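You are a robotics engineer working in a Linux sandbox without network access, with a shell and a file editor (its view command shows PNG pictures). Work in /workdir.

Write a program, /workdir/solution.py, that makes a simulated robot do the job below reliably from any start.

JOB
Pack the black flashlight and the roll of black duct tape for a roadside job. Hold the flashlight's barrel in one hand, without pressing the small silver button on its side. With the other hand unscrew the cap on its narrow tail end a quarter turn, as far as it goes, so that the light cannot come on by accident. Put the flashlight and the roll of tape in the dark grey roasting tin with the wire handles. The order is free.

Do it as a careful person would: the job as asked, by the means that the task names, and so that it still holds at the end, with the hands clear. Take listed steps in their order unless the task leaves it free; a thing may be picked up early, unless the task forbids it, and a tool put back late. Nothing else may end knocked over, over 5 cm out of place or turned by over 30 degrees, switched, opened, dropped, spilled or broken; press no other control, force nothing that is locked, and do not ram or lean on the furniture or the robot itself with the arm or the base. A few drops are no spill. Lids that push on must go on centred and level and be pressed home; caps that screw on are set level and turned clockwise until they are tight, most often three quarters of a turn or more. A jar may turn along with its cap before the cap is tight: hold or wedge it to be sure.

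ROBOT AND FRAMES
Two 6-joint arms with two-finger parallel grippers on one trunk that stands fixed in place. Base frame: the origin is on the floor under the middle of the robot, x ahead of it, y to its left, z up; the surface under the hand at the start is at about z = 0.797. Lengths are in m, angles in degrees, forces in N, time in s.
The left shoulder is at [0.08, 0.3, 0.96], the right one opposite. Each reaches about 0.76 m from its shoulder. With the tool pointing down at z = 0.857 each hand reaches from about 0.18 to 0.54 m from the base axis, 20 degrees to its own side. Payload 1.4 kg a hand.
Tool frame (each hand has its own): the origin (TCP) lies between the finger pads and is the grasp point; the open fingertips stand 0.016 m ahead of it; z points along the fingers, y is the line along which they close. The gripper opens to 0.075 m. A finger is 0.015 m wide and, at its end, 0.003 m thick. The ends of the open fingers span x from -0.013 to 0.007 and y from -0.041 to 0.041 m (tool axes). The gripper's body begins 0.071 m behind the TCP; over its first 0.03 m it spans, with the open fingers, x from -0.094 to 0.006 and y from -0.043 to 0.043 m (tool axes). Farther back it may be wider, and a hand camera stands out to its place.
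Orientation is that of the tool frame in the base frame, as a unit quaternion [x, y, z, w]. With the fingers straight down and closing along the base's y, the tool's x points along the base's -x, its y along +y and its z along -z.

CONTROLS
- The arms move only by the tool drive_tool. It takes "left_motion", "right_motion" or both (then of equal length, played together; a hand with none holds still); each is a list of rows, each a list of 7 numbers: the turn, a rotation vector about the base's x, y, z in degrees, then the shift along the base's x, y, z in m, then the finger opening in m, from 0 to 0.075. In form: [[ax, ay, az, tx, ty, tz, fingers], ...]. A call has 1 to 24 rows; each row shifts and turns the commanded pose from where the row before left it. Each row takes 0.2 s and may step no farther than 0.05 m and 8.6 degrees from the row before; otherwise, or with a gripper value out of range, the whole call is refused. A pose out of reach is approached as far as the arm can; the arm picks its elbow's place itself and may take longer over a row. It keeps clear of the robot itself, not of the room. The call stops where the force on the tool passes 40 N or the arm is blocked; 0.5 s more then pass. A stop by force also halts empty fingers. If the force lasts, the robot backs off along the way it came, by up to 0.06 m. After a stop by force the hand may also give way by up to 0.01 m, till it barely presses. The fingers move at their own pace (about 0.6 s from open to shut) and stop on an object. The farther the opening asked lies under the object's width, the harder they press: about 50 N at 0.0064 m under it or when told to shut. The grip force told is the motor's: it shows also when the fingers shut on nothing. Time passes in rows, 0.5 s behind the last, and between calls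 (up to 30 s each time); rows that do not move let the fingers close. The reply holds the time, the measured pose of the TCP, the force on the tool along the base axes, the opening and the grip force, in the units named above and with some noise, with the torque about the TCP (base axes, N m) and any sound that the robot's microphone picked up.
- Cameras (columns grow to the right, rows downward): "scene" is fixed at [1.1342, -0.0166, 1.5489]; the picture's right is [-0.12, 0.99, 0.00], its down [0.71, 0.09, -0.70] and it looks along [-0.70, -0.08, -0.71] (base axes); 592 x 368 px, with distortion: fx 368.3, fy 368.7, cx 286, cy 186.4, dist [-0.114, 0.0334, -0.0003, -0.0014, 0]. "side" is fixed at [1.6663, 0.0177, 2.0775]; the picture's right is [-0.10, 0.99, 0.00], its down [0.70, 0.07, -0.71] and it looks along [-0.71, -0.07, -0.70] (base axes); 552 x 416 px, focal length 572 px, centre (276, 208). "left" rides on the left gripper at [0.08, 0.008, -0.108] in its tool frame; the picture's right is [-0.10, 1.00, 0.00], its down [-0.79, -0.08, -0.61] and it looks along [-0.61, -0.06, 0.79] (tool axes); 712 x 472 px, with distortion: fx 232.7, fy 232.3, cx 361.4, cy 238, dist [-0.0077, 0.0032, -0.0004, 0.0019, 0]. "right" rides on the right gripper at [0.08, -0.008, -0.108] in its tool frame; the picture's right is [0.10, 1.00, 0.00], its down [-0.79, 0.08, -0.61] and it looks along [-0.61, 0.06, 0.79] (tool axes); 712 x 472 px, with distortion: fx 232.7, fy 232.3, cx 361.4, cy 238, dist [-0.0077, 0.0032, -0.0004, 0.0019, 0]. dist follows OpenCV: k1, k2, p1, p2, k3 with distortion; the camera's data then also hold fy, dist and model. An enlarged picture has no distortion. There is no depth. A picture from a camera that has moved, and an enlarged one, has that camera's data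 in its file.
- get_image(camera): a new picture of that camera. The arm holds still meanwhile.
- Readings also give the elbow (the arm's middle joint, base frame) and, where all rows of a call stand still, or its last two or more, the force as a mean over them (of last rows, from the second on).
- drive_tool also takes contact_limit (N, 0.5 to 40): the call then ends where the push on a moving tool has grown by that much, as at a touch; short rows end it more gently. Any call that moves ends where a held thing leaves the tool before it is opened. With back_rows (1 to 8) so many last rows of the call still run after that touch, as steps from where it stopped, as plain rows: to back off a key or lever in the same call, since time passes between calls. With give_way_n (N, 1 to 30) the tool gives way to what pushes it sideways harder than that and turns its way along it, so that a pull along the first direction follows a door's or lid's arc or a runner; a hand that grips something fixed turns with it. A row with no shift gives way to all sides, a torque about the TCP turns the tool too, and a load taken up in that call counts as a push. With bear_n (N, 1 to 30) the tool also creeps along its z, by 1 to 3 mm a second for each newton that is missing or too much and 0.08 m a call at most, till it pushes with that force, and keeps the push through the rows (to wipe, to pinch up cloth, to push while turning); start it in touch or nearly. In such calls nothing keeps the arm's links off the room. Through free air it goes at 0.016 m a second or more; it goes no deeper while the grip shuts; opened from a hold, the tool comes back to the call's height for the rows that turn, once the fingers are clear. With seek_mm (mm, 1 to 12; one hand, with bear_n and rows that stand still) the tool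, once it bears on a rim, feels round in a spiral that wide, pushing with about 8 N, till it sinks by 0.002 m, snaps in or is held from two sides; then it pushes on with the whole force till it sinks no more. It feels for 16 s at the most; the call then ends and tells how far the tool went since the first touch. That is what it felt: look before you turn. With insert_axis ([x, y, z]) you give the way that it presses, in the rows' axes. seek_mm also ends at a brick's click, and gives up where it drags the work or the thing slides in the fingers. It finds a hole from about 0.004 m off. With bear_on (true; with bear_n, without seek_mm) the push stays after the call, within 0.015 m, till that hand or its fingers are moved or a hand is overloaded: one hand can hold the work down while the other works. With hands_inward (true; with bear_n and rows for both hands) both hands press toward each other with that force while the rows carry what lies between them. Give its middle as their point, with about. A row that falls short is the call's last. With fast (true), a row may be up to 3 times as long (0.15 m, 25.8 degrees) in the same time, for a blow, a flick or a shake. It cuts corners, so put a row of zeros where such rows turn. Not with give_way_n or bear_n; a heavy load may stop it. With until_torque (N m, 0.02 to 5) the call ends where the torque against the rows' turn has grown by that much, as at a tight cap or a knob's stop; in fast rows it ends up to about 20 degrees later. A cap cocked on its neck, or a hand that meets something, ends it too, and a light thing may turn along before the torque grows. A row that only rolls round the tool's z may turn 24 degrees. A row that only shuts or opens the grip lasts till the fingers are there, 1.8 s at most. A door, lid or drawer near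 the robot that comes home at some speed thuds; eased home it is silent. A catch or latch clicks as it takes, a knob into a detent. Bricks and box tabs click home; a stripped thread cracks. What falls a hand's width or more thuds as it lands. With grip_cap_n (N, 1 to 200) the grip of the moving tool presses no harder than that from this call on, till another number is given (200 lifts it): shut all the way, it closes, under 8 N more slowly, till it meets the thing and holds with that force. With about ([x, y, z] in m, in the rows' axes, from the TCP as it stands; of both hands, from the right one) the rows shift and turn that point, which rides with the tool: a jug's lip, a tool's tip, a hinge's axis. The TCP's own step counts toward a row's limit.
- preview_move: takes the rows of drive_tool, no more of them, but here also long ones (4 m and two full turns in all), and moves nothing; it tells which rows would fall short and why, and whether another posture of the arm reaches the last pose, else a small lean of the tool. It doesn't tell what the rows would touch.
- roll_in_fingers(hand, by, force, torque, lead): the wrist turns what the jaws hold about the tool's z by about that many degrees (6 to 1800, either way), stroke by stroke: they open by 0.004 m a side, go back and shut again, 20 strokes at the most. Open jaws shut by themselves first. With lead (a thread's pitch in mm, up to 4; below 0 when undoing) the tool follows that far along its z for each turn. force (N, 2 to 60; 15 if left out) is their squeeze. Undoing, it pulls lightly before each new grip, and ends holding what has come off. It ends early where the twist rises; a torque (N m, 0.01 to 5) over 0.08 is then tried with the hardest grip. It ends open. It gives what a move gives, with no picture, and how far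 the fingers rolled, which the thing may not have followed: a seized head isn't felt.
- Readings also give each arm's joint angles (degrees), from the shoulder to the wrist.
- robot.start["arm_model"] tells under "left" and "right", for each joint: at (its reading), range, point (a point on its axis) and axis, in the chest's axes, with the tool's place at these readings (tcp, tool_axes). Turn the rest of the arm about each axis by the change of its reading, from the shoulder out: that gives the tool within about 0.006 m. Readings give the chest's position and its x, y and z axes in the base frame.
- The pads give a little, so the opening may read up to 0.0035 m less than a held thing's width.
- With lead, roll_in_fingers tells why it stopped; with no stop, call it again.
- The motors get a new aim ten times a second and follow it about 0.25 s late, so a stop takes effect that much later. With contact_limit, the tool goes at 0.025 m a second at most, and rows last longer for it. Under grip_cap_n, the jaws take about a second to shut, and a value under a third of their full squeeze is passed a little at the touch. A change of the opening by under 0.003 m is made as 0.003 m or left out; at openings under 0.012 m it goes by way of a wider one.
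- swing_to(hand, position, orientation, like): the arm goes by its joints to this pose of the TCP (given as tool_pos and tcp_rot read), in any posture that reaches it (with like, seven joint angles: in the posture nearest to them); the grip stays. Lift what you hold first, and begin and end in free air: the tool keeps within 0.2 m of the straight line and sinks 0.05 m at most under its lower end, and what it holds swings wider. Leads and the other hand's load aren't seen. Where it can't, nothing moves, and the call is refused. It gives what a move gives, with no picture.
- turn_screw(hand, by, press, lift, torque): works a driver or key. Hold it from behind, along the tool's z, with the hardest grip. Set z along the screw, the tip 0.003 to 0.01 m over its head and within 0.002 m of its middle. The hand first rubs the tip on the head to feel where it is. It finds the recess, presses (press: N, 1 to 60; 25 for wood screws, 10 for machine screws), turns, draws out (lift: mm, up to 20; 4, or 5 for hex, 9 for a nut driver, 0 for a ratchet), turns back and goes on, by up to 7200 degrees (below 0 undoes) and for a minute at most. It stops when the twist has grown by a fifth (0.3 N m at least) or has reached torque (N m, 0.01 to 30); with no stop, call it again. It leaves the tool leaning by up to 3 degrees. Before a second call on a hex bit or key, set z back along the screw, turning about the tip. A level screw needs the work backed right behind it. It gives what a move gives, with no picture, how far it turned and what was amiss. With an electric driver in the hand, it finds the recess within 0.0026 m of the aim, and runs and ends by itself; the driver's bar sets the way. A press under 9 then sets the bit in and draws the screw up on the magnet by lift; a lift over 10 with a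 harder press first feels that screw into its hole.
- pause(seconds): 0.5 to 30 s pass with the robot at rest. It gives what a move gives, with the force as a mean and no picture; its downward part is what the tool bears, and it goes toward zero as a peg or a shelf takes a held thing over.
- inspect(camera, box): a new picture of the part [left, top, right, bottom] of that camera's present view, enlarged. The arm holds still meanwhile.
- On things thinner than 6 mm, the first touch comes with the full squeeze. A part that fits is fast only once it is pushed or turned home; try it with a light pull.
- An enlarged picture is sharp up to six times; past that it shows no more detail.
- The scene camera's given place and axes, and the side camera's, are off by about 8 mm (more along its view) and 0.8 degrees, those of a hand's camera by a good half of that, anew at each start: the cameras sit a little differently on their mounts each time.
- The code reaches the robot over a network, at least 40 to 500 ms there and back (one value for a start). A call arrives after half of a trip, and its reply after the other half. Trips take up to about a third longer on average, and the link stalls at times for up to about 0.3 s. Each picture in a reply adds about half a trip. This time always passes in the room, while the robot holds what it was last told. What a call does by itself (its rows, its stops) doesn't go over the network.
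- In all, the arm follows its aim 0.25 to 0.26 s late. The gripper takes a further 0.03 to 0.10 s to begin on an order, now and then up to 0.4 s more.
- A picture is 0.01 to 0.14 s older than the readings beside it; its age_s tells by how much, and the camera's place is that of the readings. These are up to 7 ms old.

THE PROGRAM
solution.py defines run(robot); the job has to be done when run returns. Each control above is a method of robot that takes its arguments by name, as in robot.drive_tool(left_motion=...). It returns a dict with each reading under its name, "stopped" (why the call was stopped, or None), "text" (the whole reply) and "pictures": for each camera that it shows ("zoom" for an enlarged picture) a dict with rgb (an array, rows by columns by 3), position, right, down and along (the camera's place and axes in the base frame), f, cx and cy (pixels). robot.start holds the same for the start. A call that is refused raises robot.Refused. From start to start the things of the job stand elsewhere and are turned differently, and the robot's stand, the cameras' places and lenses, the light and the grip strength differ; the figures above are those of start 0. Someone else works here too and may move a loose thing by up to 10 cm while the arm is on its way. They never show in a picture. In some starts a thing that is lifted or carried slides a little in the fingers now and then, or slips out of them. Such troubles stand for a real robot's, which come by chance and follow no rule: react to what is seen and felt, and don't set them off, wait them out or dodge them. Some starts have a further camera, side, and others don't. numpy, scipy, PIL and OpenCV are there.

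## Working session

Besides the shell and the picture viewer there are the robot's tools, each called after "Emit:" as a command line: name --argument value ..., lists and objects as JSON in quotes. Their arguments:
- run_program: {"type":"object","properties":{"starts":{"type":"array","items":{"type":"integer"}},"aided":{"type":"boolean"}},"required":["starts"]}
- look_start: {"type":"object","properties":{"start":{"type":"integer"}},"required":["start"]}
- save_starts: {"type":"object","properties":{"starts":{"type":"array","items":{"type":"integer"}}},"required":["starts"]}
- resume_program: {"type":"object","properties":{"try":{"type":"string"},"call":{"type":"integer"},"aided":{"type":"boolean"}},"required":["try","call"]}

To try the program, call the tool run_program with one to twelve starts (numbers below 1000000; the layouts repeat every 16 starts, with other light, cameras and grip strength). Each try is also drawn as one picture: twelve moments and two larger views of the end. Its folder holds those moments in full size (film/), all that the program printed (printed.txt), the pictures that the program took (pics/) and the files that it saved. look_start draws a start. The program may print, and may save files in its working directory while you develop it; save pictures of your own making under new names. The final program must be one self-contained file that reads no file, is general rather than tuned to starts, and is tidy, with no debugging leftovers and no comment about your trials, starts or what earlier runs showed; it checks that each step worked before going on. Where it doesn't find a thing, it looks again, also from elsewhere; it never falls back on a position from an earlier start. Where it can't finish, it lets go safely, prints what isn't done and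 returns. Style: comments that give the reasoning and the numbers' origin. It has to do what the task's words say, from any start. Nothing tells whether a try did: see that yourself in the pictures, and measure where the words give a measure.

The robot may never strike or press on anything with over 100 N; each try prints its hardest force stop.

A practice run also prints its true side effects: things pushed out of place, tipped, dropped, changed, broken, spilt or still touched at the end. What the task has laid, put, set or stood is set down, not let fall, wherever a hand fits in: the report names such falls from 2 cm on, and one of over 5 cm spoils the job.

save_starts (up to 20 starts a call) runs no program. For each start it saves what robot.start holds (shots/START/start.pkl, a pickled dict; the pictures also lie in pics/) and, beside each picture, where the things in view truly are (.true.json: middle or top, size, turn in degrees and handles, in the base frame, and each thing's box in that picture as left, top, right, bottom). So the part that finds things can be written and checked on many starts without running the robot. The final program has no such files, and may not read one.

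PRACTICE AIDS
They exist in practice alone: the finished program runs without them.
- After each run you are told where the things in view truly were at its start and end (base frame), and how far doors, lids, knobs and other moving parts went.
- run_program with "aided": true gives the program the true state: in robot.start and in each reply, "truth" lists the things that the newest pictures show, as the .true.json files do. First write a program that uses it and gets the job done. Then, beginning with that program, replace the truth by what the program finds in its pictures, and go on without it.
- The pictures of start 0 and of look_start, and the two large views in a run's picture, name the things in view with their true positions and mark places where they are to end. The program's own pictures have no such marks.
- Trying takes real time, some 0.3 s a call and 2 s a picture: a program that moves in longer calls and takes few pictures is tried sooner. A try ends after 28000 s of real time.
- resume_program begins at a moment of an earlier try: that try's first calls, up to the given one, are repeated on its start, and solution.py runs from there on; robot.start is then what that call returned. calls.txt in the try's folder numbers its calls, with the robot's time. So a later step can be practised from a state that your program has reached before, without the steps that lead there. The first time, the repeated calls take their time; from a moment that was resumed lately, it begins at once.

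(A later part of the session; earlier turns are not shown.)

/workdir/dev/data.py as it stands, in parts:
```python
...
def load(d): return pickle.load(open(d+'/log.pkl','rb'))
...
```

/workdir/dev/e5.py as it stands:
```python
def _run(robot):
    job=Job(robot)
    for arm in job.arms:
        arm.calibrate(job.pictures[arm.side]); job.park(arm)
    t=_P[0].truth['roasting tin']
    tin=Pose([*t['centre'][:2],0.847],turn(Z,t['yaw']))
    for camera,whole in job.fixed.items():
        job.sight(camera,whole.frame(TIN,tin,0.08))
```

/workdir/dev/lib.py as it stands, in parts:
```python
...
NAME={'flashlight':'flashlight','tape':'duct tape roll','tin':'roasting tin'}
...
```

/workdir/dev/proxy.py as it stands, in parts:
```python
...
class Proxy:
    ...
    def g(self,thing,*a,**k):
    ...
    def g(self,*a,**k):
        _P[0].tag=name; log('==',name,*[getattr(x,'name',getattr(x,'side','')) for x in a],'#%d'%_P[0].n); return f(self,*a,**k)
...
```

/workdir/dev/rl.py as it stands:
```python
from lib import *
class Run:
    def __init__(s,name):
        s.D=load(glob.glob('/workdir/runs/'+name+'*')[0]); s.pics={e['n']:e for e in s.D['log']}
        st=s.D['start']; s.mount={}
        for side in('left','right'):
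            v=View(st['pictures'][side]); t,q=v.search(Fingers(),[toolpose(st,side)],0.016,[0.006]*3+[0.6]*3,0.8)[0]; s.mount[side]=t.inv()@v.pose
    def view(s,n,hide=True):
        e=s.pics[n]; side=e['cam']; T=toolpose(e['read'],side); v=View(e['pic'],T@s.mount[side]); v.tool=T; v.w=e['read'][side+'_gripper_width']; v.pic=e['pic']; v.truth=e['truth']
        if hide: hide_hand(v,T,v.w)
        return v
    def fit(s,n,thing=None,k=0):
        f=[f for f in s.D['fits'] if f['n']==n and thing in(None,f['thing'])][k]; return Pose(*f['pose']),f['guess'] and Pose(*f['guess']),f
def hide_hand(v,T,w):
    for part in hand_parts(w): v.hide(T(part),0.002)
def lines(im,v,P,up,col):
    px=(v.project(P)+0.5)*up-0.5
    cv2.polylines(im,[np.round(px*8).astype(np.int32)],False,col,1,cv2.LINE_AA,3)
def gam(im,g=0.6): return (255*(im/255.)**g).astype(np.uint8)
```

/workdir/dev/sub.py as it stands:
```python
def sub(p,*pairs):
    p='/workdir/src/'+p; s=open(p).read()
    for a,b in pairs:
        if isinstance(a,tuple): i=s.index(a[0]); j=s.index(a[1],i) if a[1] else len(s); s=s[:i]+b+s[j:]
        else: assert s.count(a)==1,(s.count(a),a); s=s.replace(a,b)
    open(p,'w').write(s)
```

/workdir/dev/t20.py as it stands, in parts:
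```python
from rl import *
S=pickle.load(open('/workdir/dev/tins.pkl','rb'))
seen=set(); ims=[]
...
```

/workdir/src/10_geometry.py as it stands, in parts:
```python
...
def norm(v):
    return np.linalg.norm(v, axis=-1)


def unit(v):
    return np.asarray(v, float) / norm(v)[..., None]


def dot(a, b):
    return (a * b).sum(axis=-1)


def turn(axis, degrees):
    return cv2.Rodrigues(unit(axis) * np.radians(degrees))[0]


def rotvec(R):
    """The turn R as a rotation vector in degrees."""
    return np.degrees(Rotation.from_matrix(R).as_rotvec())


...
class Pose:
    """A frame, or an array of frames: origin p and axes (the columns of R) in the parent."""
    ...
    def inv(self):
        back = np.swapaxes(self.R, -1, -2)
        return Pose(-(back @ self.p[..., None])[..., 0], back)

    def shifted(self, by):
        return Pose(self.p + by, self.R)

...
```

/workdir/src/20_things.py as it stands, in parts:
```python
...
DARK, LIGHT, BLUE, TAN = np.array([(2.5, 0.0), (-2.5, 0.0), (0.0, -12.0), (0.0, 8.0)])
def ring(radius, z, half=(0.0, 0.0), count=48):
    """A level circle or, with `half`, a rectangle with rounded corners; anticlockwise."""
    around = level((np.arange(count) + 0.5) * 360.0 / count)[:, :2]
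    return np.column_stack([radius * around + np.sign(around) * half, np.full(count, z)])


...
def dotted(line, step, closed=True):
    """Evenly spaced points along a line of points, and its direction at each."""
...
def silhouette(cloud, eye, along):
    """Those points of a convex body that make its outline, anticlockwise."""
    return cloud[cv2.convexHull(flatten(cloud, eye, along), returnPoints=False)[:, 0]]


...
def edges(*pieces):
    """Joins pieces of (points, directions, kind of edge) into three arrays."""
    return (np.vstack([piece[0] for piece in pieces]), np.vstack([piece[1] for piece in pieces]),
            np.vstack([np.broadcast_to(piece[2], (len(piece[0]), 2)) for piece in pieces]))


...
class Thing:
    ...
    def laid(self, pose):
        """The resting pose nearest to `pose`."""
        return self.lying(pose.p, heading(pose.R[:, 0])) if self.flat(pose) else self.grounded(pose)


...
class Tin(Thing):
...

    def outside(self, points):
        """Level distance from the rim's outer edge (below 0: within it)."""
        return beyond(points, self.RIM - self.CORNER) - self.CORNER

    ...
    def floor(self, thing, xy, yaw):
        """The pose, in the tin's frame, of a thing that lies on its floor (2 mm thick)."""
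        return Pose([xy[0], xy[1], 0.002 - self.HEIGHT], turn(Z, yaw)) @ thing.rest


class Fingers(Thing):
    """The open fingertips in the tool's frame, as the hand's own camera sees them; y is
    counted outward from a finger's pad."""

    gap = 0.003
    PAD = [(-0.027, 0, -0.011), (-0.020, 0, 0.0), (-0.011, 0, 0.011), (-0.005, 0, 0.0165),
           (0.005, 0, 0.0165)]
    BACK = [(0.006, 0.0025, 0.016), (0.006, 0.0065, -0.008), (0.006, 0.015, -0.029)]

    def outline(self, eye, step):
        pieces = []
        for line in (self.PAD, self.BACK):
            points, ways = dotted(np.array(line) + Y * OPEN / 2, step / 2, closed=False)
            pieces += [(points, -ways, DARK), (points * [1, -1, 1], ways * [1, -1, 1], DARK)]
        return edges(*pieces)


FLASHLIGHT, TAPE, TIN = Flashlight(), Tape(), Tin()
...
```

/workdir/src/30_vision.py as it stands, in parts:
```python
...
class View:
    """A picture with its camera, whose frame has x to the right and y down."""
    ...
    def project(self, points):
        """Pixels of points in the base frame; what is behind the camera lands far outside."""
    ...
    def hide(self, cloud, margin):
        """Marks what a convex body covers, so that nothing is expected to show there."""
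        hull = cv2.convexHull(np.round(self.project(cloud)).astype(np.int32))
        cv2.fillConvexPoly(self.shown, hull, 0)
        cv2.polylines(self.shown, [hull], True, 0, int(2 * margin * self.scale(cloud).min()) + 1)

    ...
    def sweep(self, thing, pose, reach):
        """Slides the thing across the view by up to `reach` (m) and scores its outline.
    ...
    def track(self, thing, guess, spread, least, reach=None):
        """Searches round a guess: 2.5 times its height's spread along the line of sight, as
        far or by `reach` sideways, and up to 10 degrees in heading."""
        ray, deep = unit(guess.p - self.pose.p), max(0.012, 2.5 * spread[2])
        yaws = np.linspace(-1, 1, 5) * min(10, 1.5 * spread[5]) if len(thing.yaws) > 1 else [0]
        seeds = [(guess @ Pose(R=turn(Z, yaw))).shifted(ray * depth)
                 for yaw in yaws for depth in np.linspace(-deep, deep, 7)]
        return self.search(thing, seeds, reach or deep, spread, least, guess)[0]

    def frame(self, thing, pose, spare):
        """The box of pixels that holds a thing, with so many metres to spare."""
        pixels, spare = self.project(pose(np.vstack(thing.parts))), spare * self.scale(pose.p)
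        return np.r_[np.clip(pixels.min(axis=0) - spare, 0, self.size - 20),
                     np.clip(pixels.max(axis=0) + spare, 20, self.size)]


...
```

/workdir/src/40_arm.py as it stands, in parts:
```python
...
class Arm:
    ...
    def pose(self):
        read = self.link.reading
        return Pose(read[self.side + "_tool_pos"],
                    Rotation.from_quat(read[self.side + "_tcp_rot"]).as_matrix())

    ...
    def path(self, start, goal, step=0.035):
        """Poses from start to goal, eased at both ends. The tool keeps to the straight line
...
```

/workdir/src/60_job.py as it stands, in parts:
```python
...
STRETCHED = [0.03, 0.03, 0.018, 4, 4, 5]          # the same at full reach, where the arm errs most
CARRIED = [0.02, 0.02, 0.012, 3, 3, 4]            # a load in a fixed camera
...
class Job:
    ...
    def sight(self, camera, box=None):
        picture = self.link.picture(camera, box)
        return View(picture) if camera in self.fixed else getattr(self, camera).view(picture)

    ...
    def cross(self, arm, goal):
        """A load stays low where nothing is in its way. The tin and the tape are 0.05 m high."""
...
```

View /workdir/view/a.png

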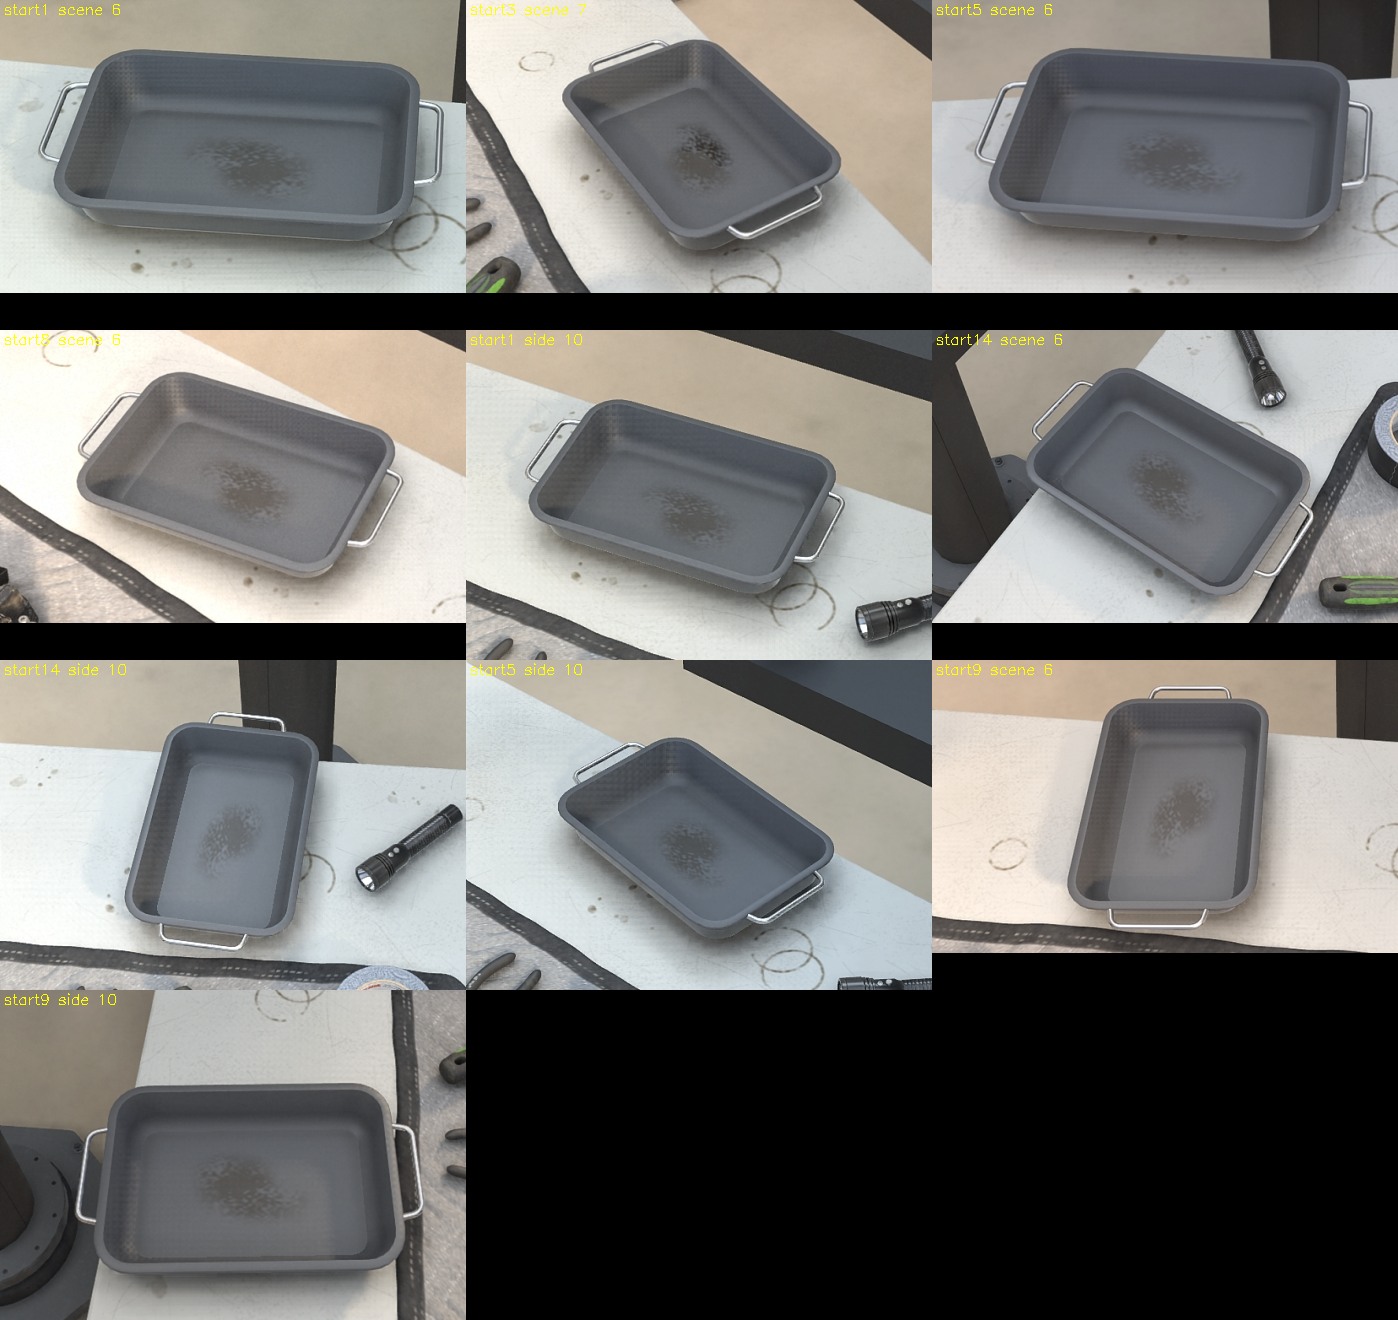

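```bash
cd /workdir; cat > dev/t21.py <<'E'
from rl import *
S=pickle.load(open('/workdir/dev/tins.pkl','rb'))
class T2(Tin):
    def outline(self, eye, step):
        if step > 0.005: return super().outline(eye,step)
        rim, ways = dotted(ring(self.CORNER, 0.0, self.RIM - self.CORNER), 2 * step)
        outward = np.cross(ways, Z)
        lean = dot(eye - rim, outward) / max(eye[2], 0.01)
        far, near = lean < 0.45, lean > 0.65
        return edges((rim[far], ways[far], DARK), (rim[near], ways[near], 2 * LIGHT),
                     ((rim - self.LIP * outward), ways, 2 * DARK))
T=T2(); seen=set(); ims=[]; REF={}
sp=np.r_[0.05,0.05,0.03,np.radians([1,1,5])]
for s in S:
    k=(s['run'][4:],s['cam'])
    if k in seen: continue
    seen.add(k); v=View(s['pic'],Pose(*s['campose'])); g=TIN.laid(Pose(*s['pose'])); g=Pose(s['pose'][0],g.R); ray=unit(g.p-v.pose.p); F=[]
    for d in np.linspace(-0.06,0.06,9):
        p=v.sweep(T,g.shifted(ray*d),0.02)[1]
        for _ in range(2): p,q=v.fit(T,p,g,sp,0.7)
        F.append((q,p))
    q,p=max(F,key=lambda f:f[0]); REF[k]=(p.p,p.R)
    print(k,(s['pose'][0]*1000).round(),'->',(p.p*1000).round(),' '.join('%.2f/%d'%(q,p.p[2]*1000) for q,p in F))
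    xs,ys=np.meshgrid(np.arange(-0.19,0.19,0.00055),np.arange(0.11,-0.11,-0.00055))
    px=v.project(p(np.column_stack([xs.ravel(),ys.ravel(),0*xs.ravel()]))).reshape(*xs.shape,2).astype(np.float32)
    im=gam(cv2.remap(s['pic']['rgb'],px,None,cv2.INTER_CUBIC),0.8)
    for x in (-0.17,-0.1475,0.1475,0.17): im[::6,int(round((x+0.19)/0.00055))]=(255,0,0)
    for y in (-0.1,-0.05,0.05,0.1): im[int(round((0.11-y)/0.00055)),::6]=(255,0,0)
    cv2.putText(im,'%s %s'%k,(3,14),0,0.5,(255,255,0),1); ims.append(im)
pickle.dump(REF,open('/workdir/dev/tinref.pkl','wb'))
ims=[ims[i] for i in (1,2,5,6,8,9)]
cv2.imwrite('/workdir/view/a.png',np.vstack([np.hstack(ims[i:i+2]) for i in range(0,len(ims),2)])[...,::-1])
E
cd dev; python3 t21.py
```

```text
('start1', 'scene') [ 443. -253.  857.] -> [ 441. -254.  855.] 0.62/903 0.70/893 0.84/874 0.97/854 0.84/874 0.97/854 0.97/854 0.84/836 0.84/836
('start3', 'scene') [ 506. -135.  853.] -> [ 503. -139.  849.] 0.63/885 0.65/863 0.65/863 0.87/849 0.87/848 0.87/848 0.87/849 0.87/849 0.87/849
('start5', 'scene') [ 429. -178.  861.] -> [ 409. -185.  842.] 0.75/902 0.64/883 0.65/883 0.68/865 0.68/865 0.68/865 0.81/842 0.81/842 0.81/842
('start8', 'scene') [ 488. -196.  843.] -> [ 488. -197.  843.] 0.75/889 0.71/886 0.90/842 0.78/861 0.75/889 0.90/842 0.82/829 0.45/825 0.45/825
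('start1', 'side') [ 427. -285.  825.] -> [ 448. -267.  851.] 0.80/886 0.81/886 0.81/886 0.91/850 0.83/822 0.83/822 0.83/822 0.83/822 0.83/822
('start14', 'scene') [519. -10. 820.] -> [531. -28. 846.] 0.61/875 0.63/863 0.75/845 0.54/846 0.68/819 0.68/819 0.68/819 0.67/819 0.68/819
('start14', 'side') [483. -37. 801.] -> [508. -27. 842.] 0.51/851 0.77/842 0.64/796 0.64/796 0.64/796 0.54/791 0.54/791 0.46/739 0.47/741
('start5', 'side') [ 438. -182.  833.] -> [ 435. -184.  830.] 0.72/906 0.89/872 0.89/872 0.89/872 0.89/872 0.89/872 0.89/872 0.89/872 0.97/829
('start9', 'scene') [ 510. -212.  845.] -> [ 506. -215.  839.] 0.67/876 0.54/853 0.85/838 0.79/873 0.80/873 0.85/838 0.71/812 0.72/812 0.85/838
('start9', 'side') [ 524. -199.  804.] -> [ 521. -209.  825.] 0.54/863 0.55/862 0.50/874 0.64/824 0.58/803 0.58/803 0.58/803 0.58/803 0.58/803
```

View /workdir/view/a.png

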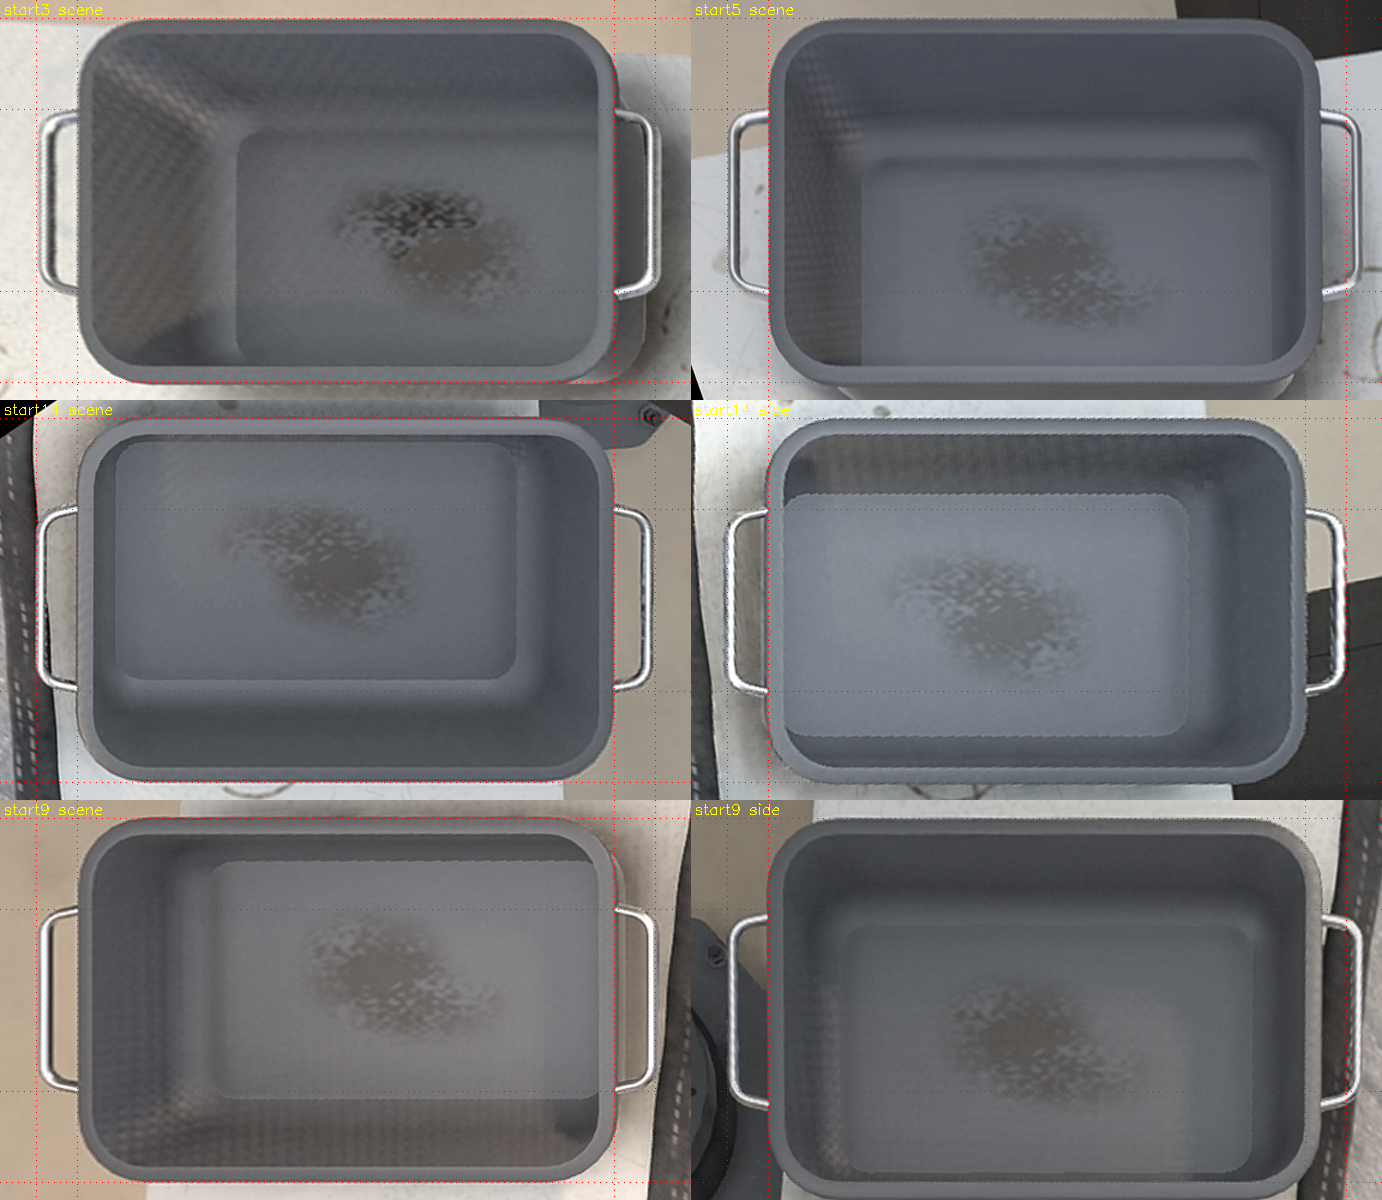

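```bash
cd /workdir; cat > dev/t22.py <<'E'
from rl import *
S=pickle.load(open('/workdir/dev/tins.pkl','rb'))
class Rim(Tin):
    gap=0.002
    WIRE=[(0.149,-0.049,-0.003),(0.161,-0.048,-0.003),(0.1655,-0.041,-0.003),(0.1655,0.041,-0.003),(0.161,0.048,-0.003),(0.149,0.049,-0.003)]
    def outline(self, eye, step):
        rim, ways = dotted(ring(self.CORNER, 0.0, self.RIM - self.CORNER), 0.006)
        outward = np.cross(ways, Z)
        lean = dot(eye - rim, outward) / max(eye[2], 0.01)
        far, near = lean < 0.45, lean > 0.65
        pieces=[(rim[far], ways[far], DARK), (rim[near], ways[near], 2 * LIGHT), (rim - self.LIP * outward, ways, 2 * DARK)]
        for end in (1,-1):
            wire, ways = dotted(np.array(self.WIRE)*[end,end,1], 0.004, closed=False)
            across = HW*unit(np.cross(ways, eye-wire))
            pieces += [(wire-across, ways, DARK),(wire+across, ways, LIGHT)]
        return edges(*pieces)
HW=float(sys.argv[1]) if len(sys.argv)>1 else 0.0015
RIM=Rim(); rng=np.random.default_rng(0); from collections import defaultdict
out=defaultdict(list); t0=time.time()
for s in S:
    v=View(s['pic'],Pose(*s['campose'])); v.shown=np.unpackbits(s['shown'])[:v.shown.size].reshape(v.shown.shape)
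    g=Pose(*s['guess']); g=Pose([*g.p[:2],0.847],g.R) if s['tag']=='' else g
    a,qa=v.track(TIN,g,[0.05,0.05,0.016,1,1,5],0.45)
    b,qb=v.track(RIM,a,[0.03,0.03,0.02,1,1,1.5],0.45,0.014)
    out[s['run'],s['cam']].append((s['n'],qa,a.p,qb,b.p,s['truth']['roasting tin']['centre']))
    s['rim']=(b.p,b.R)
print('time',(time.time()-t0)/len(S))
for k,rows in out.items():
    d=np.array([r[4]-r[5] for r in rows])*1000; m=np.median(d,0); da=np.array([r[2]-r[4] for r in rows])*1000
    print(k,'off',(m-[0,0,25]).round(),'dev',norm(d-m).round().astype(int)[:14],'q %.2f-%.2f'%(min(r[3] for r in rows),max(r[3] for r in rows)),'stage1 q%.2f dev %d'%(min(r[1] for r in rows),norm(da).max()))
pickle.dump(S,open('/workdir/dev/tins2.pkl','wb'))
E
cd dev; python3 t22.py
```

```text
time 0.5620686319139269
('017_start1', 'scene') off [-5. -4.  9.] dev [0 0 0 0 0 1] q 0.73-0.81 stage1 q0.93 dev 0
('017_start3', 'scene') off [-2. -9.  2.] dev [0 0 0 0 0 0 1 0] q 0.75-0.76 stage1 q0.84 dev 7
('017_start5', 'scene') off [-8.  1. 14.] dev [ 0  0  0 23  0 23  8] q 0.65-0.78 stage1 q0.89 dev 29
('017_start8', 'scene') off [ 3. -2. -3.] dev [0 0] q 0.77-0.77 stage1 q0.80 dev 0
('018_start1', 'scene') off [-5. -4. 10.] dev [ 0  0  0  0  0 24 24  0] q 0.74-0.80 stage1 q0.96 dev 23
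('018_start1', 'side') off [  1. -17.   5.] dev [0] q 0.80-0.80 stage1 q0.91 dev 40
('018_start14', 'scene') off [15.  7.  2.] dev [ 4  3  8  3  4 61  3  3 15 58  4  5  5  4] q 0.45-0.69 stage1 q0.78 dev 48
('018_start14', 'side') off [-9.  6. -4.] dev [1 1 4] q 0.62-0.73 stage1 q0.81 dev 54
('018_start5', 'scene') off [-8.  1. 14.] dev [0 0 0 0 0 0 0 0 3 0] q 0.71-0.78 stage1 q0.57 dev 16
('018_start5', 'side') off [ -2.  -6. -19.] dev [0 0 0] q 0.78-0.83 stage1 q0.94 dev 7
('018_start9', 'scene') off [-17.  -2.  -8.] dev [0 0 2 2 0 0 0 0 0 0 0] q 0.62-0.84 stage1 q0.83 dev 8
('018_start9', 'side') off [  3. -11.   2.] dev [0 1 0] q 0.57-0.61 stage1 q0.82 dev 52
```

```bash
cd /workdir; cat > dev/t23.py <<'E'
from rl import *
src=open('/workdir/dev/t22.py').read(); exec(src[src.index('class Rim'):src.index('HW=float')]); HW=0.0015; RIM=Rim()
S=pickle.load(open('/workdir/dev/tins2.pkl','rb')); ims=[]
for run,cam,i in (('017_start5','scene',0),('017_start5','scene',3),('018_start1','scene',5),('018_start14','scene',5)):
    s=[s for s in S if s['run']==run and s['cam']==cam][i]
    v=View(s['pic'],Pose(*s['campose'])); v.shown=np.unpackbits(s['shown'])[:v.shown.size].reshape(v.shown.shape); p=Pose(*s['rim'])
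    p,q=v.fit(RIM,p,p,np.r_[0.03,0.03,0.02,0.02,0.02,0.03],0.45); print(run,s['n'],q,p.p,Pose(*s['guess']).p,rotvec(p.R).round(1))
    im=s['pic']['rgb'].copy()
    for px,n,f,t,o in zip(*v.debug): cv2.circle(im,tuple(int(round(c)) for c in px*8),8,(0,255,0) if o and t>.25 else (255,0,0),-1,cv2.LINE_AA,3)
    c=np.zeros((440,700,3),np.uint8); im=cv2.resize(im,(700,int(700*im.shape[0]/im.shape[1])))[:440]; c[:len(im)]=im; ims.append(c)
cv2.imwrite('/workdir/view/a.png',np.vstack([np.hstack(ims[i:i+2]) for i in range(0,len(ims),2)])[...,::-1])
E
cd dev; python3 t23.py
```

```text
017_start5 6 0.7708005 [ 0.4279 -0.1783  0.8609] [ 0.4242 -0.1798  0.8574] [-0.4  0.4 81.2]
017_start5 289 0.64778894 [ 0.4123 -0.1763  0.844 ] [ 0.409  -0.1869  0.8418] [ 1.5  0.9 80.5]
018_start1 189 0.76224625 [ 0.4608 -0.2525  0.8738] [ 0.4436 -0.2533  0.8567] [-1.6 -1.1 93.2]
018_start14 141 0.49133536 [0.5277 0.0001 0.7934] [ 0.5185 -0.0088  0.8207] [ -0.6   0.4 175.8]
```

View /workdir/view/a.png

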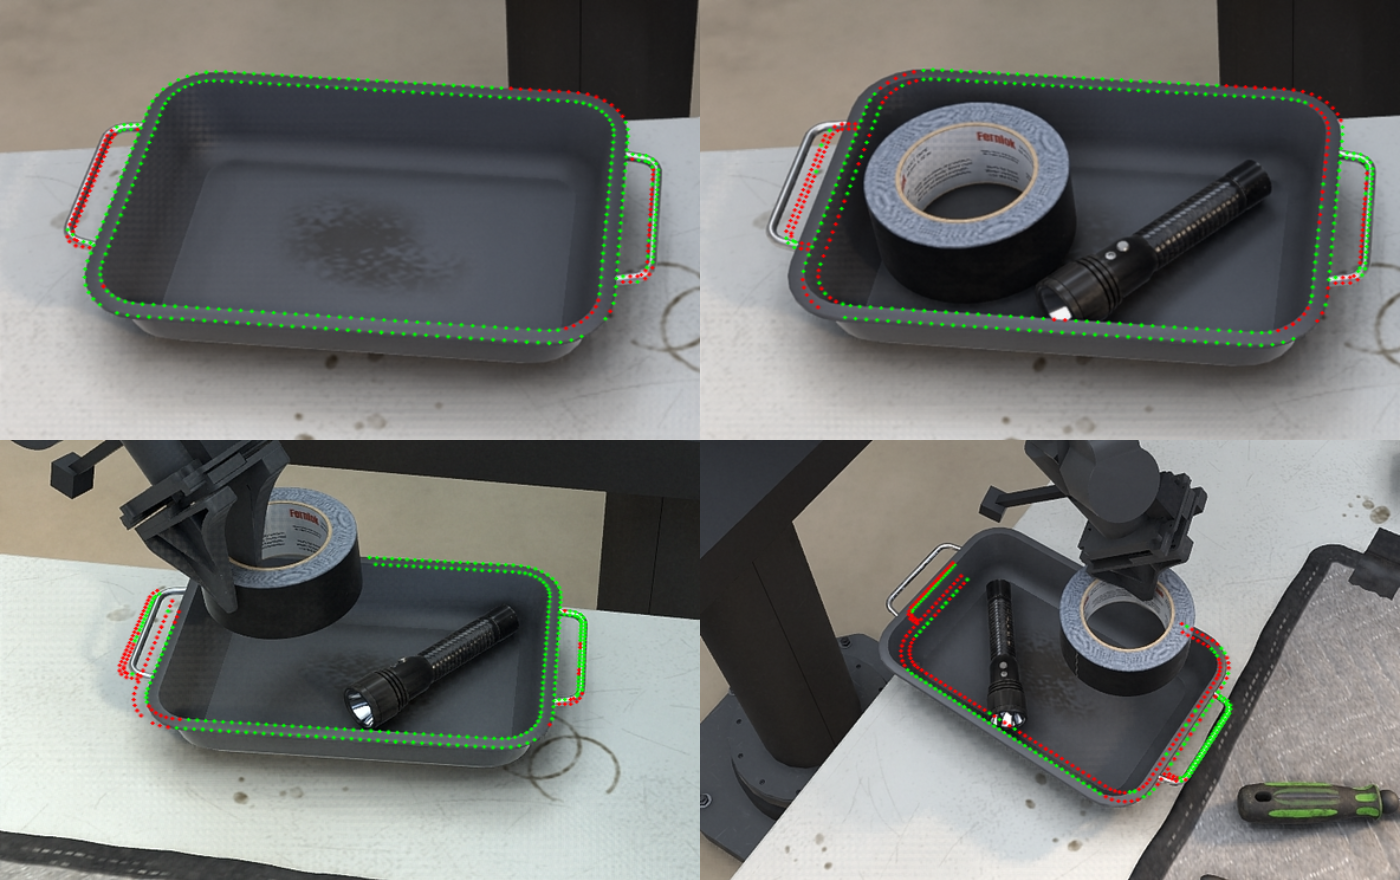

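```bash
cd /workdir; cp -r src bak/src_018; cat dev/sub.py; python3 - <<'E'
import sys; sys.path.insert(0,'/workdir/dev')
from sub import sub
sub('src/20_things.py',
('''    def outline(self, eye, step):
        if step > 0.005:        # in a coarse search it is just a dark patch
            return edges((*dotted(silhouette(self.parts[0], eye, -Z), 2.5 * step), DARK))
        # The foot fades into its shadow, so only the rim is used. It is darker than the table
        # and, on the near side, faintly lighter than the outer wall and the floor behind it.
        rim, ways = dotted(ring(self.CORNER, 0.0, self.RIM - self.CORNER), 2 * step)
        outward = np.cross(ways, Z)
        lean = dot(eye - rim, outward) / max(eye[2], 0.01)
        far, near = lean < 0.45, lean > 0.65
        return edges((rim[far], ways[far], DARK), (rim[near], ways[near], 2 * LIGHT),
                     ((rim - self.LIP * outward)[near], ways[near], 2 * DARK))
''','''    def outline(self, eye, step):
        if step > 0.005:        # in a coarse search it is just a dark patch
            return edges((*dotted(silhouette(self.parts[0], eye, -Z), 2.5 * step), DARK))
        return edges(*self.lip(eye)[:3])

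    def lip(self, eye):
        """The foot fades into its shadow, so the rim's lip is used. It is darker than the
        table, and faintly lighter than the walls and the floor. Gives its outer edge on the
        far and on the near side, then its inner edge on the near and on the far side."""
        outer, ways = dotted(ring(self.CORNER, 0.0, self.RIM - self.CORNER), 0.006)
        outward = np.cross(ways, Z)
        inner, lean = outer - self.LIP * outward, dot(eye - outer, outward) / max(eye[2], 0.01)
        far, near = lean < 0.45, lean > 0.65
        return [(outer[far], ways[far], DARK), (outer[near], ways[near], 2 * LIGHT),
                (inner[near], ways[near], 2 * DARK), (inner[~near], ways[~near], 2 * DARK)]
'''),
('''class Fingers(Thing):''','''class Rim(Tin):
    """The tin in detail: both edges of its lip, and the glint along its wire handles."""

    gap = 0.002
    WIRE = np.array([(0.149, -0.049), (0.161, -0.048), (0.1655, -0.041),
                     (0.1655, 0.041), (0.161, 0.048), (0.149, 0.049)])

    def outline(self, eye, step):
        pieces = self.lip(eye)
        for end in (1, -1):
            wire, ways = dotted(np.insert(end * self.WIRE, 2, -0.003, axis=1), 0.004, closed=False)
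            across = 0.0015 * unit(np.cross(ways, eye - wire))
            pieces += [(wire - across, ways, DARK), (wire + across, ways, LIGHT)]
        return edges(*pieces)


class Fingers(Thing):'''))
sub('src/30_vision.py',
('''        seeds = [(guess @ Pose(R=turn(Z, yaw))).shifted(ray * depth)
                 for yaw in yaws for depth in np.linspace(-deep, deep, 7)]
''','''        depths = np.linspace(-deep, deep, 2 * max(3, int(deep / (2.5 * thing.gap))) + 1)
        seeds = [(guess @ Pose(R=turn(Z, yaw))).shifted(ray * depth) for yaw in yaws for depth in depths]
'''),
('''    def frame(self''','''    def rim(self, tin, height, spread):
        """A tin's outline may settle on the wrong edge of its lip, and then lies 0.03 m off
        along the line of sight. This matches it in detail, from the height expected."""
        ray = tin.p - self.pose.p
        guess = tin.shifted(ray * (height - tin.p[2]) / ray[2])
        return self.track(Rim(), guess, [*spread[:5], 1.5], 0.45, 0.014)

    def frame(self'''))
E
cat > dev/t24.py <<'E'
from rl import *
S=pickle.load(open('/workdir/dev/tins.pkl','rb')); from collections import defaultdict
out=defaultdict(list); t0=time.time(); H={}; rng=np.random.default_rng(int(sys.argv[1]) if len(sys.argv)>1 else 0); RUN={}
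for s in S:
    v=View(s['pic'],Pose(*s['campose'])); v.shown=np.unpackbits(s['shown'])[:v.shown.size].reshape(v.shown.shape)
    k=s['run'],s['cam']; T=s['truth']['roasting tin']; tp=Pose([*T['centre'][:2],0.847],turn(Z,T['yaw']))
    first=k not in H
    g=tp.shifted(np.r_[rng.normal(0,0.008,2),0] if first else H[k]+np.r_[rng.normal(0,0.003,2),0]); sp=[0.05,0.05,0.016,0.7,0.7,5] if first else [0.05,0.05,0.002,0.7,0.7,5]
    a,qa=v.track(TIN,g,sp,0.45)
    b,qb=v.rim(a,g.p[2],sp)
    if first: H[k]=b.p-tp.p
    out[k].append((s['n'],qa,a.p,qb,b.p,tp.p,rotvec(tp.R.T@b.R))); s['rim']=(b.p,b.R)
    if s['tag']=='lay_in_tin':
        R=RUN.setdefault(s['run'],None) or Run(s['run']); RUN[s['run']]=R; v.shown[:]=1
        for f in R.D['fits']:
            if f['n']==s['n'] and f['thing']!='tin' and f['how']=='track' and (s['run']!='018_start14' or s['n']<200):
                th={'flashlight':FLASHLIGHT,'tape':TAPE}[f['thing']]; t=s['truth'][NAME[th.name]]; c=np.array(t['centre'])+(0.0245*Z if th is TAPE else 0)
                p,q=v.track(th,Pose(c+b.p-tp.p+rng.normal(0,0.008,3),f['guess'][1]),CARRIED,0.8)
                print('   ',k,s['n'],th.name,'q %.2f'%q,'rel err',(((p.p-b.p)-(c-tp.p))*1000).round(),'ray',unit(b.p-v.pose.p).round(1))
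print('time',(time.time()-t0)/len(S))
for k,rows in out.items():
    d=np.array([r[4]-r[5] for r in rows])*1000; m=np.median(d,0); da=np.array([r[2]-r[4] for r in rows])*1000
    print(k,'off',m.round(),'dev',norm(d-m).round().astype(int)[:14],'q %.2f-%.2f'%(min(r[3] for r in rows),max(r[3] for r in rows)),'stage1 q%.2f dev %d'%(min(r[1] for r in rows),norm(da).max()),rows[0][6].round(1))
pickle.dump(S,open('/workdir/dev/tins2.pkl','wb'))
E
cd dev; python3 t24.py
```

```text
def sub(p,*pairs):
    p='/workdir/src/'+p; s=open(p).read()
    for a,b in pairs:
        if isinstance(a,tuple): i=s.index(a[0]); j=s.index(a[1],i) if a[1] else len(s); s=s[:i]+b+s[j:]
        else: assert s.count(a)==1,(s.count(a),a); s=s.replace(a,b)
    open(p,'w').write(s)Traceback (most recent call last):
  File "<stdin>", line 3, in <module>
  File "/workdir/dev/sub.py", line 2, in sub
    p='/workdir/src/'+p; s=open(p).read()
                           ~~~~^^^
FileNotFoundError: [Errno 2] No such file or directory: '/workdir/src/src/20_things.py'
Traceback (most recent call last):
  File "/workdir/dev/t24.py", line 10, in <module>
    b,qb=v.rim(a,g.p[2],sp)
         ^^^^^
AttributeError: 'View' object has no attribute 'rim'
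```

```bash
cd /workdir; python3 - <<'E'
import sys; sys.path.insert(0,'/workdir/dev')
from sub import sub
sub('20_things.py',
(('''        # The foot fades into its shadow, so only the rim is used.''','''    def outside('''),'''        return edges(*self.lip(eye)[:3])

    def lip(self, eye):
        """The foot fades into its shadow, so the rim's lip is used. It is darker than the
        table, and faintly lighter than the walls and the floor. Gives its outer edge on the
        far and on the near side, then its inner edge on the near and on the far side."""
        outer, ways = dotted(ring(self.CORNER, 0.0, self.RIM - self.CORNER), 0.006)
        outward = np.cross(ways, Z)
        inner, lean = outer - self.LIP * outward, dot(eye - outer, outward) / max(eye[2], 0.01)
        far, near = lean < 0.45, lean > 0.65
        return [(outer[far], ways[far], DARK), (outer[near], ways[near], 2 * LIGHT),
                (inner[near], ways[near], 2 * DARK), (inner[~near], ways[~near], 2 * DARK)]

'''),
('''class Fingers(Thing):''','''class Rim(Tin):
    """The tin in detail: both edges of its lip, and the glint along its wire handles."""

    gap = 0.002
    WIRE = np.array([(0.149, -0.049), (0.161, -0.048), (0.1655, -0.041),
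                     (0.1655, 0.041), (0.161, 0.048), (0.149, 0.049)])

    def outline(self, eye, step):
        pieces = self.lip(eye)
        for end in (1, -1):
            wire, ways = dotted(np.insert(end * self.WIRE, 2, -0.003, axis=1), 0.004, closed=False)
            across = 0.0015 * unit(np.cross(ways, eye - wire))
            pieces += [(wire - across, ways, DARK), (wire + across, ways, LIGHT)]
        return edges(*pieces)


class Fingers(Thing):'''))
sub('30_vision.py',
('''        seeds = [(guess @ Pose(R=turn(Z, yaw))).shifted(ray * depth)
                 for yaw in yaws for depth in np.linspace(-deep, deep, 7)]
''','''        depths = np.linspace(-deep, deep, 2 * max(3, int(deep / (2.5 * thing.gap))) + 1)
        seeds = [(guess @ Pose(R=turn(Z, yaw))).shifted(ray * depth) for yaw in yaws for depth in depths]
'''),
('''    def frame(self''','''    def rim(self, tin, height, spread):
        """A tin's outline may settle on the wrong edge of its lip, and then lies 0.03 m off
        along the line of sight. This matches it in detail, from the height expected."""
        ray = tin.p - self.pose.p
        guess = tin.shifted(ray * (height - tin.p[2]) / ray[2])
        return self.track(Rim(), guess, [*spread[:5], 1.5], 0.45, 0.014)

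    def frame(self'''))
E
cd dev; python3 t24.py
```

```text
    ('018_start1', 'scene') 109 flashlight q 0.75 rel err [3. 2. 3.] ray [-0.7 -0.2 -0.7]
    ('018_start1', 'scene') 113 flashlight q 0.74 rel err [4. 1. 4.] ray [-0.7 -0.2 -0.7]
    ('018_start1', 'scene') 189 tape q 0.73 rel err [-4. -1. -2.] ray [-0.7 -0.2 -0.7]
    ('018_start1', 'scene') 193 tape q 0.74 rel err [-5. -1. -2.] ray [-0.7 -0.2 -0.7]
    ('018_start14', 'scene') 74 flashlight q 0.50 rel err [ 2. -4.  7.] ray [-0.3  0.4 -0.9]
    ('018_start14', 'side') 75 flashlight q 0.69 rel err [12.  4. 21.] ray [-0.5 -0.1 -0.8]
    ('018_start14', 'scene') 79 flashlight q 0.33 rel err [-8.  9.  3.] ray [-0.3  0.4 -0.9]
    ('018_start14', 'side') 80 flashlight q 0.43 rel err [ 14. -13.   1.] ray [-0.5 -0.1 -0.8]
    ('018_start14', 'scene') 141 tape q 0.77 rel err [ 0. -3.  5.] ray [-0.3  0.4 -0.9]
    ('018_start14', 'scene') 147 tape q 0.75 rel err [ 1. -5.  9.] ray [-0.3  0.4 -0.9]
    ('018_start14', 'scene') 167 tape q 0.77 rel err [-3. -3.  6.] ray [-0.3  0.4 -0.9]
    ('018_start14', 'scene') 170 tape q 0.77 rel err [-1. -4.  6.] ray [-0.3  0.4 -0.9]
    ('018_start5', 'scene') 116 flashlight q 0.71 rel err [12.  0. 12.] ray [-0.7 -0.1 -0.7]
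    ('018_start5', 'side') 122 flashlight q 0.72 rel err [12. 12. 15.] ray [-0.5 -0.5 -0.7]
    ('018_start5', 'scene') 219 tape q 0.58 rel err [ 1. -0. -1.] ray [-0.7 -0.1 -0.7]
    ('018_start5', 'scene') 222 tape q 0.60 rel err [-3.  0. -4.] ray [-0.7 -0.1 -0.7]
    ('018_start5', 'scene') 225 tape q 0.62 rel err [-4.  1. -5.] ray [-0.7 -0.1 -0.7]
    ('018_start5', 'scene') 230 tape q 0.62 rel err [-4.  0. -4.] ray [-0.7 -0.1 -0.7]
    ('018_start9', 'scene') 114 flashlight q 0.43 rel err [  9. -15.  -8.] ray [-0.6 -0.2 -0.8]
    ('018_start9', 'side') 115 flashlight q 0.47 rel err [-8.  9. -4.] ray [-0.1  0.4 -0.9]
    ('018_start9', 'scene') 120 flashlight q 0.78 rel err [ 7.  4. 11.] ray [-0.6 -0.2 -0.8]
    ('018_start9', 'scene') 293 tape q 0.62 rel err [ 0. -0.  2.] ray [-0.6 -0.2 -0.8]
    ('018_start9', 'scene') 298 tape q 0.63 rel err [3. 1. 6.] ray [-0.6 -0.2 -0.8]
time 0.6012039184570312
('017_start1', 'scene') off [-5. -4.  9.] dev [0 0 0 0 0 1] q 0.72-0.81 stage1 q0.93 dev 0 [-0.3  0.8  0.5]
('017_start3', 'scene') off [-2. -9.  2.] dev [0 0 0 0 0 0 0 0] q 0.75-0.76 stage1 q0.84 dev 6 [-0.1  0.7  0.6]
('017_start5', 'scene') off [-8.  1. 14.] dev [0 3 0 0 0 0 0] q 0.63-0.78 stage1 q0.62 dev 13 [ 0.  -0.5  0.2]
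('017_start8', 'scene') off [ 3. -2. -3.] dev [0 0] q 0.77-0.77 stage1 q0.80 dev 0 [-0.4  0.1  0.1]
('018_start1', 'scene') off [-5. -4.  9.] dev [0 0 0 0 0 0 0 0] q 0.74-0.81 stage1 q0.96 dev 0 [-0.3  0.8  0.5]
('018_start1', 'side') off [  2. -17.   6.] dev [0] q 0.80-0.80 stage1 q0.91 dev 40 [-0.3  0.5  0.4]
('018_start14', 'scene') off [15.  4.  2.] dev [0 0 0 1 0 1 0 0 0 0 0 0 0 0] q 0.59-0.68 stage1 q0.50 dev 39 [ 1.2 -0.2 -0.1]
('018_start14', 'side') off [-8.  6. -4.] dev [1 0 1] q 0.69-0.70 stage1 q0.40 dev 5 [-0.2 -0.6  0. ]
('018_start5', 'scene') off [-8.  1. 14.] dev [0 0 0 0 0 0 0 0 0 0] q 0.74-0.79 stage1 q0.53 dev 14 [ 0.  -0.5  0.2]
('018_start5', 'side') off [ -2.  -6. -18.] dev [0 0 0] q 0.78-0.83 stage1 q0.70 dev 8 [ 0.6 -0.2 -0.2]
('018_start9', 'scene') off [-18.  -2.  -8.] dev [0 0 1 1 0 0 0 0 0 0 0] q 0.60-0.84 stage1 q0.59 dev 9 [-0.3 -0.5 -0.2]
('018_start9', 'side') off [  3. -11.   1.] dev [0 0 0] q 0.56-0.61 stage1 q0.49 dev 51 [1.  0.  0.4]
```

```bash
cd /workdir; cat > dev/t25.py <<'E'
from rl import *
for d in sorted(glob.glob('/workdir/runs/018*')):
    R=Run(d.split('/')[-1]); F=R.D['fits']
    for f in F:
        e=R.pics.get(f['n'])
        if e and e['tag']=='lay_in_tin' and e['cam'] in('left','right') and f['thing']!='tin' and f['how']=='track' and not(d.endswith('14') and f['n']>200):
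            th={'flashlight':FLASHLIGHT,'tape':TAPE}[f['thing']]; t=e['truth'][NAME[th.name]]; c=np.array(t['centre'])+(0.0245*Z if th is TAPE else 0)
            T=e['truth']['roasting tin']; tp=Pose([*T['centre'][:2],0.847],turn(Z,T['yaw']))
            if norm((c-tp.p)[:2])>0.13: continue
            load=Pose(*f['pose']) if f['q']>0.55 else Pose(*f['guess']); v=R.view(f['n']); v.pose=Pose(*f['cam'])
            for part in th.parts: v.hide(load(part),0.003)
            a,qa=v.track(TIN,tp,STRETCHED,0.45); b,qb=v.rim(a,a.p[2],STRETCHED)
            err=lambda p:((tp.R@(p.inv()@load).p-(c-tp.p))*1000).round()
            print(d[-7:],f['n'],e['cam'],th.name[:4],'q%.2f'%f['q'],'read err',((load.p-c)*1000).round(),'| tin q%.2f'%qa,err(a),rotvec(a.R@tp.R.T).round(),'| rim q%.2f'%qb,err(b),rotvec(b.R@tp.R.T).round())
E
cd dev; python3 t25.py
```

```text
_start1 108 right flas q0.95 read err [-3.  2.  1.] | tin q0.82 [ -4. -16.  -5.] [-1.  1.  0.] | rim q0.65 [-7.  6. -1.] [-0.  1.  0.]
_start1 112 right flas q0.96 read err [-3.  2. -0.] | tin q0.81 [-17.  12.   5.] [-2.  1. -0.] | rim q0.60 [-5.  4. -3.] [-1.  1.  0.]
_start1 188 right tape q0.90 read err [-1.  4. -3.] | tin q0.85 [ 2. -0.  6.] [-1.  1.  1.] | rim q0.66 [-1. -1.  1.] [-1.  1.  1.]
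_start1 192 right tape q0.91 read err [-1.  4. -4.] | tin q0.80 [-5. -2.  3.] [-3.  3.  2.] | rim q0.77 [-2. -1.  1.] [-1.  1.  0.]
start14 73 left flas q0.84 read err [ 0. -7. 16.] | tin q0.91 [ 4. 15. 16.] [-2. -3. -0.] | rim q0.70 [-1.  6.  5.] [ 0. -1. -1.]
start14 78 left flas q0.99 read err [-4. -8. 12.] | tin q0.95 [-10.  14.  11.] [-3. -2. -1.] | rim q0.68 [-4.  6.  2.] [-3. -2. -1.]
start14 140 left tape q0.93 read err [ 2. -8. 11.] | tin q0.36 [ 1.  2. -0.] [-1. -3. -1.] | rim q0.28 [-1. -1.  2.] [-2. -2. -0.]
start14 146 left tape q0.98 read err [-1. -9. 13.] | tin q0.47 [ -1. -19.  35.] [ 1. -1.  1.] | rim q0.29 [  0. -10.  32.] [ 8. -1.  2.]
start14 166 left tape q0.88 read err [-2. -7. 10.] | tin q0.49 [-1. 11.  2.] [-0. -3. -0.] | rim q0.34 [ 6.  1. -2.] [-1. -3. -0.]
start14 169 left tape q0.94 read err [-1. -8. 10.] | tin q0.48 [-17.  -3.  49.] [ 4. -2. -0.] | rim q0.21 [-18.   0.  47.] [ 4. -1. -0.]
_start5 115 left flas q0.98 read err [ -8. -11.  10.] | tin q0.80 [-2.  2. -5.] [-3. -5.  1.] | rim q0.68 [-4.  2. -6.] [-3. -3.  1.]
_start5 120 left flas q0.99 read err [ -9. -10.  12.] | tin q0.81 [-2. 14.  8.] [-5. -3.  1.] | rim q0.67 [-4.  4. -3.] [-3. -1.  1.]
_start5 218 right tape q0.93 read err [2. 1. 0.] | tin q0.90 [-17.  -0. -18.] [-4. -7.  4.] | rim q0.50 [-14.   7. -18.] [-4. -7.  4.]
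_start5 221 right tape q0.93 read err [ 2.  2. -0.] | tin q0.88 [  0. -13.  11.] [ 0. -3. -0.] | rim q0.65 [1. 0. 0.] [ 1. -3.  0.]
_start5 224 right tape q0.92 read err [ 1.  5. -0.] | tin q0.81 [  1. -10.  11.] [ 1. -3.  0.] | rim q0.55 [ 0. -0.  0.] [ 0. -3. -0.]
_start5 229 right tape q0.99 read err [1. 2. 0.] | tin q0.98 [ -0. -13.   9.] [-0. -3. -1.] | rim q0.66 [-1. -0.  1.] [ 1. -3.  0.]
_start9 113 right flas q0.95 read err [-1.  1. -2.] | tin q0.97 [-4. 14.  5.] [0. 1. 1.] | rim q0.73 [-5.  6. -2.] [1. 1. 1.]
_start9 119 right flas q0.91 read err [-2.  3. -3.] | tin q0.95 [-3. 14.  3.] [1. 1. 1.] | rim q0.67 [ 7.  7. -0.] [0. 1. 1.]
_start9 292 right tape q0.90 read err [ 3. -2. -3.] | tin q0.97 [-16.   9.  12.] [1. 3. 1.] | rim q0.58 [-2.  2.  1.] [0. 1. 1.]
_start9 297 right tape q0.92 read err [ 3. -3. -2.] | tin q0.72 [-10.  -2.  10.] [-4. -0.  0.] | rim q0.48 [-1. -0.  1.] [-0.  0.  0.]
```

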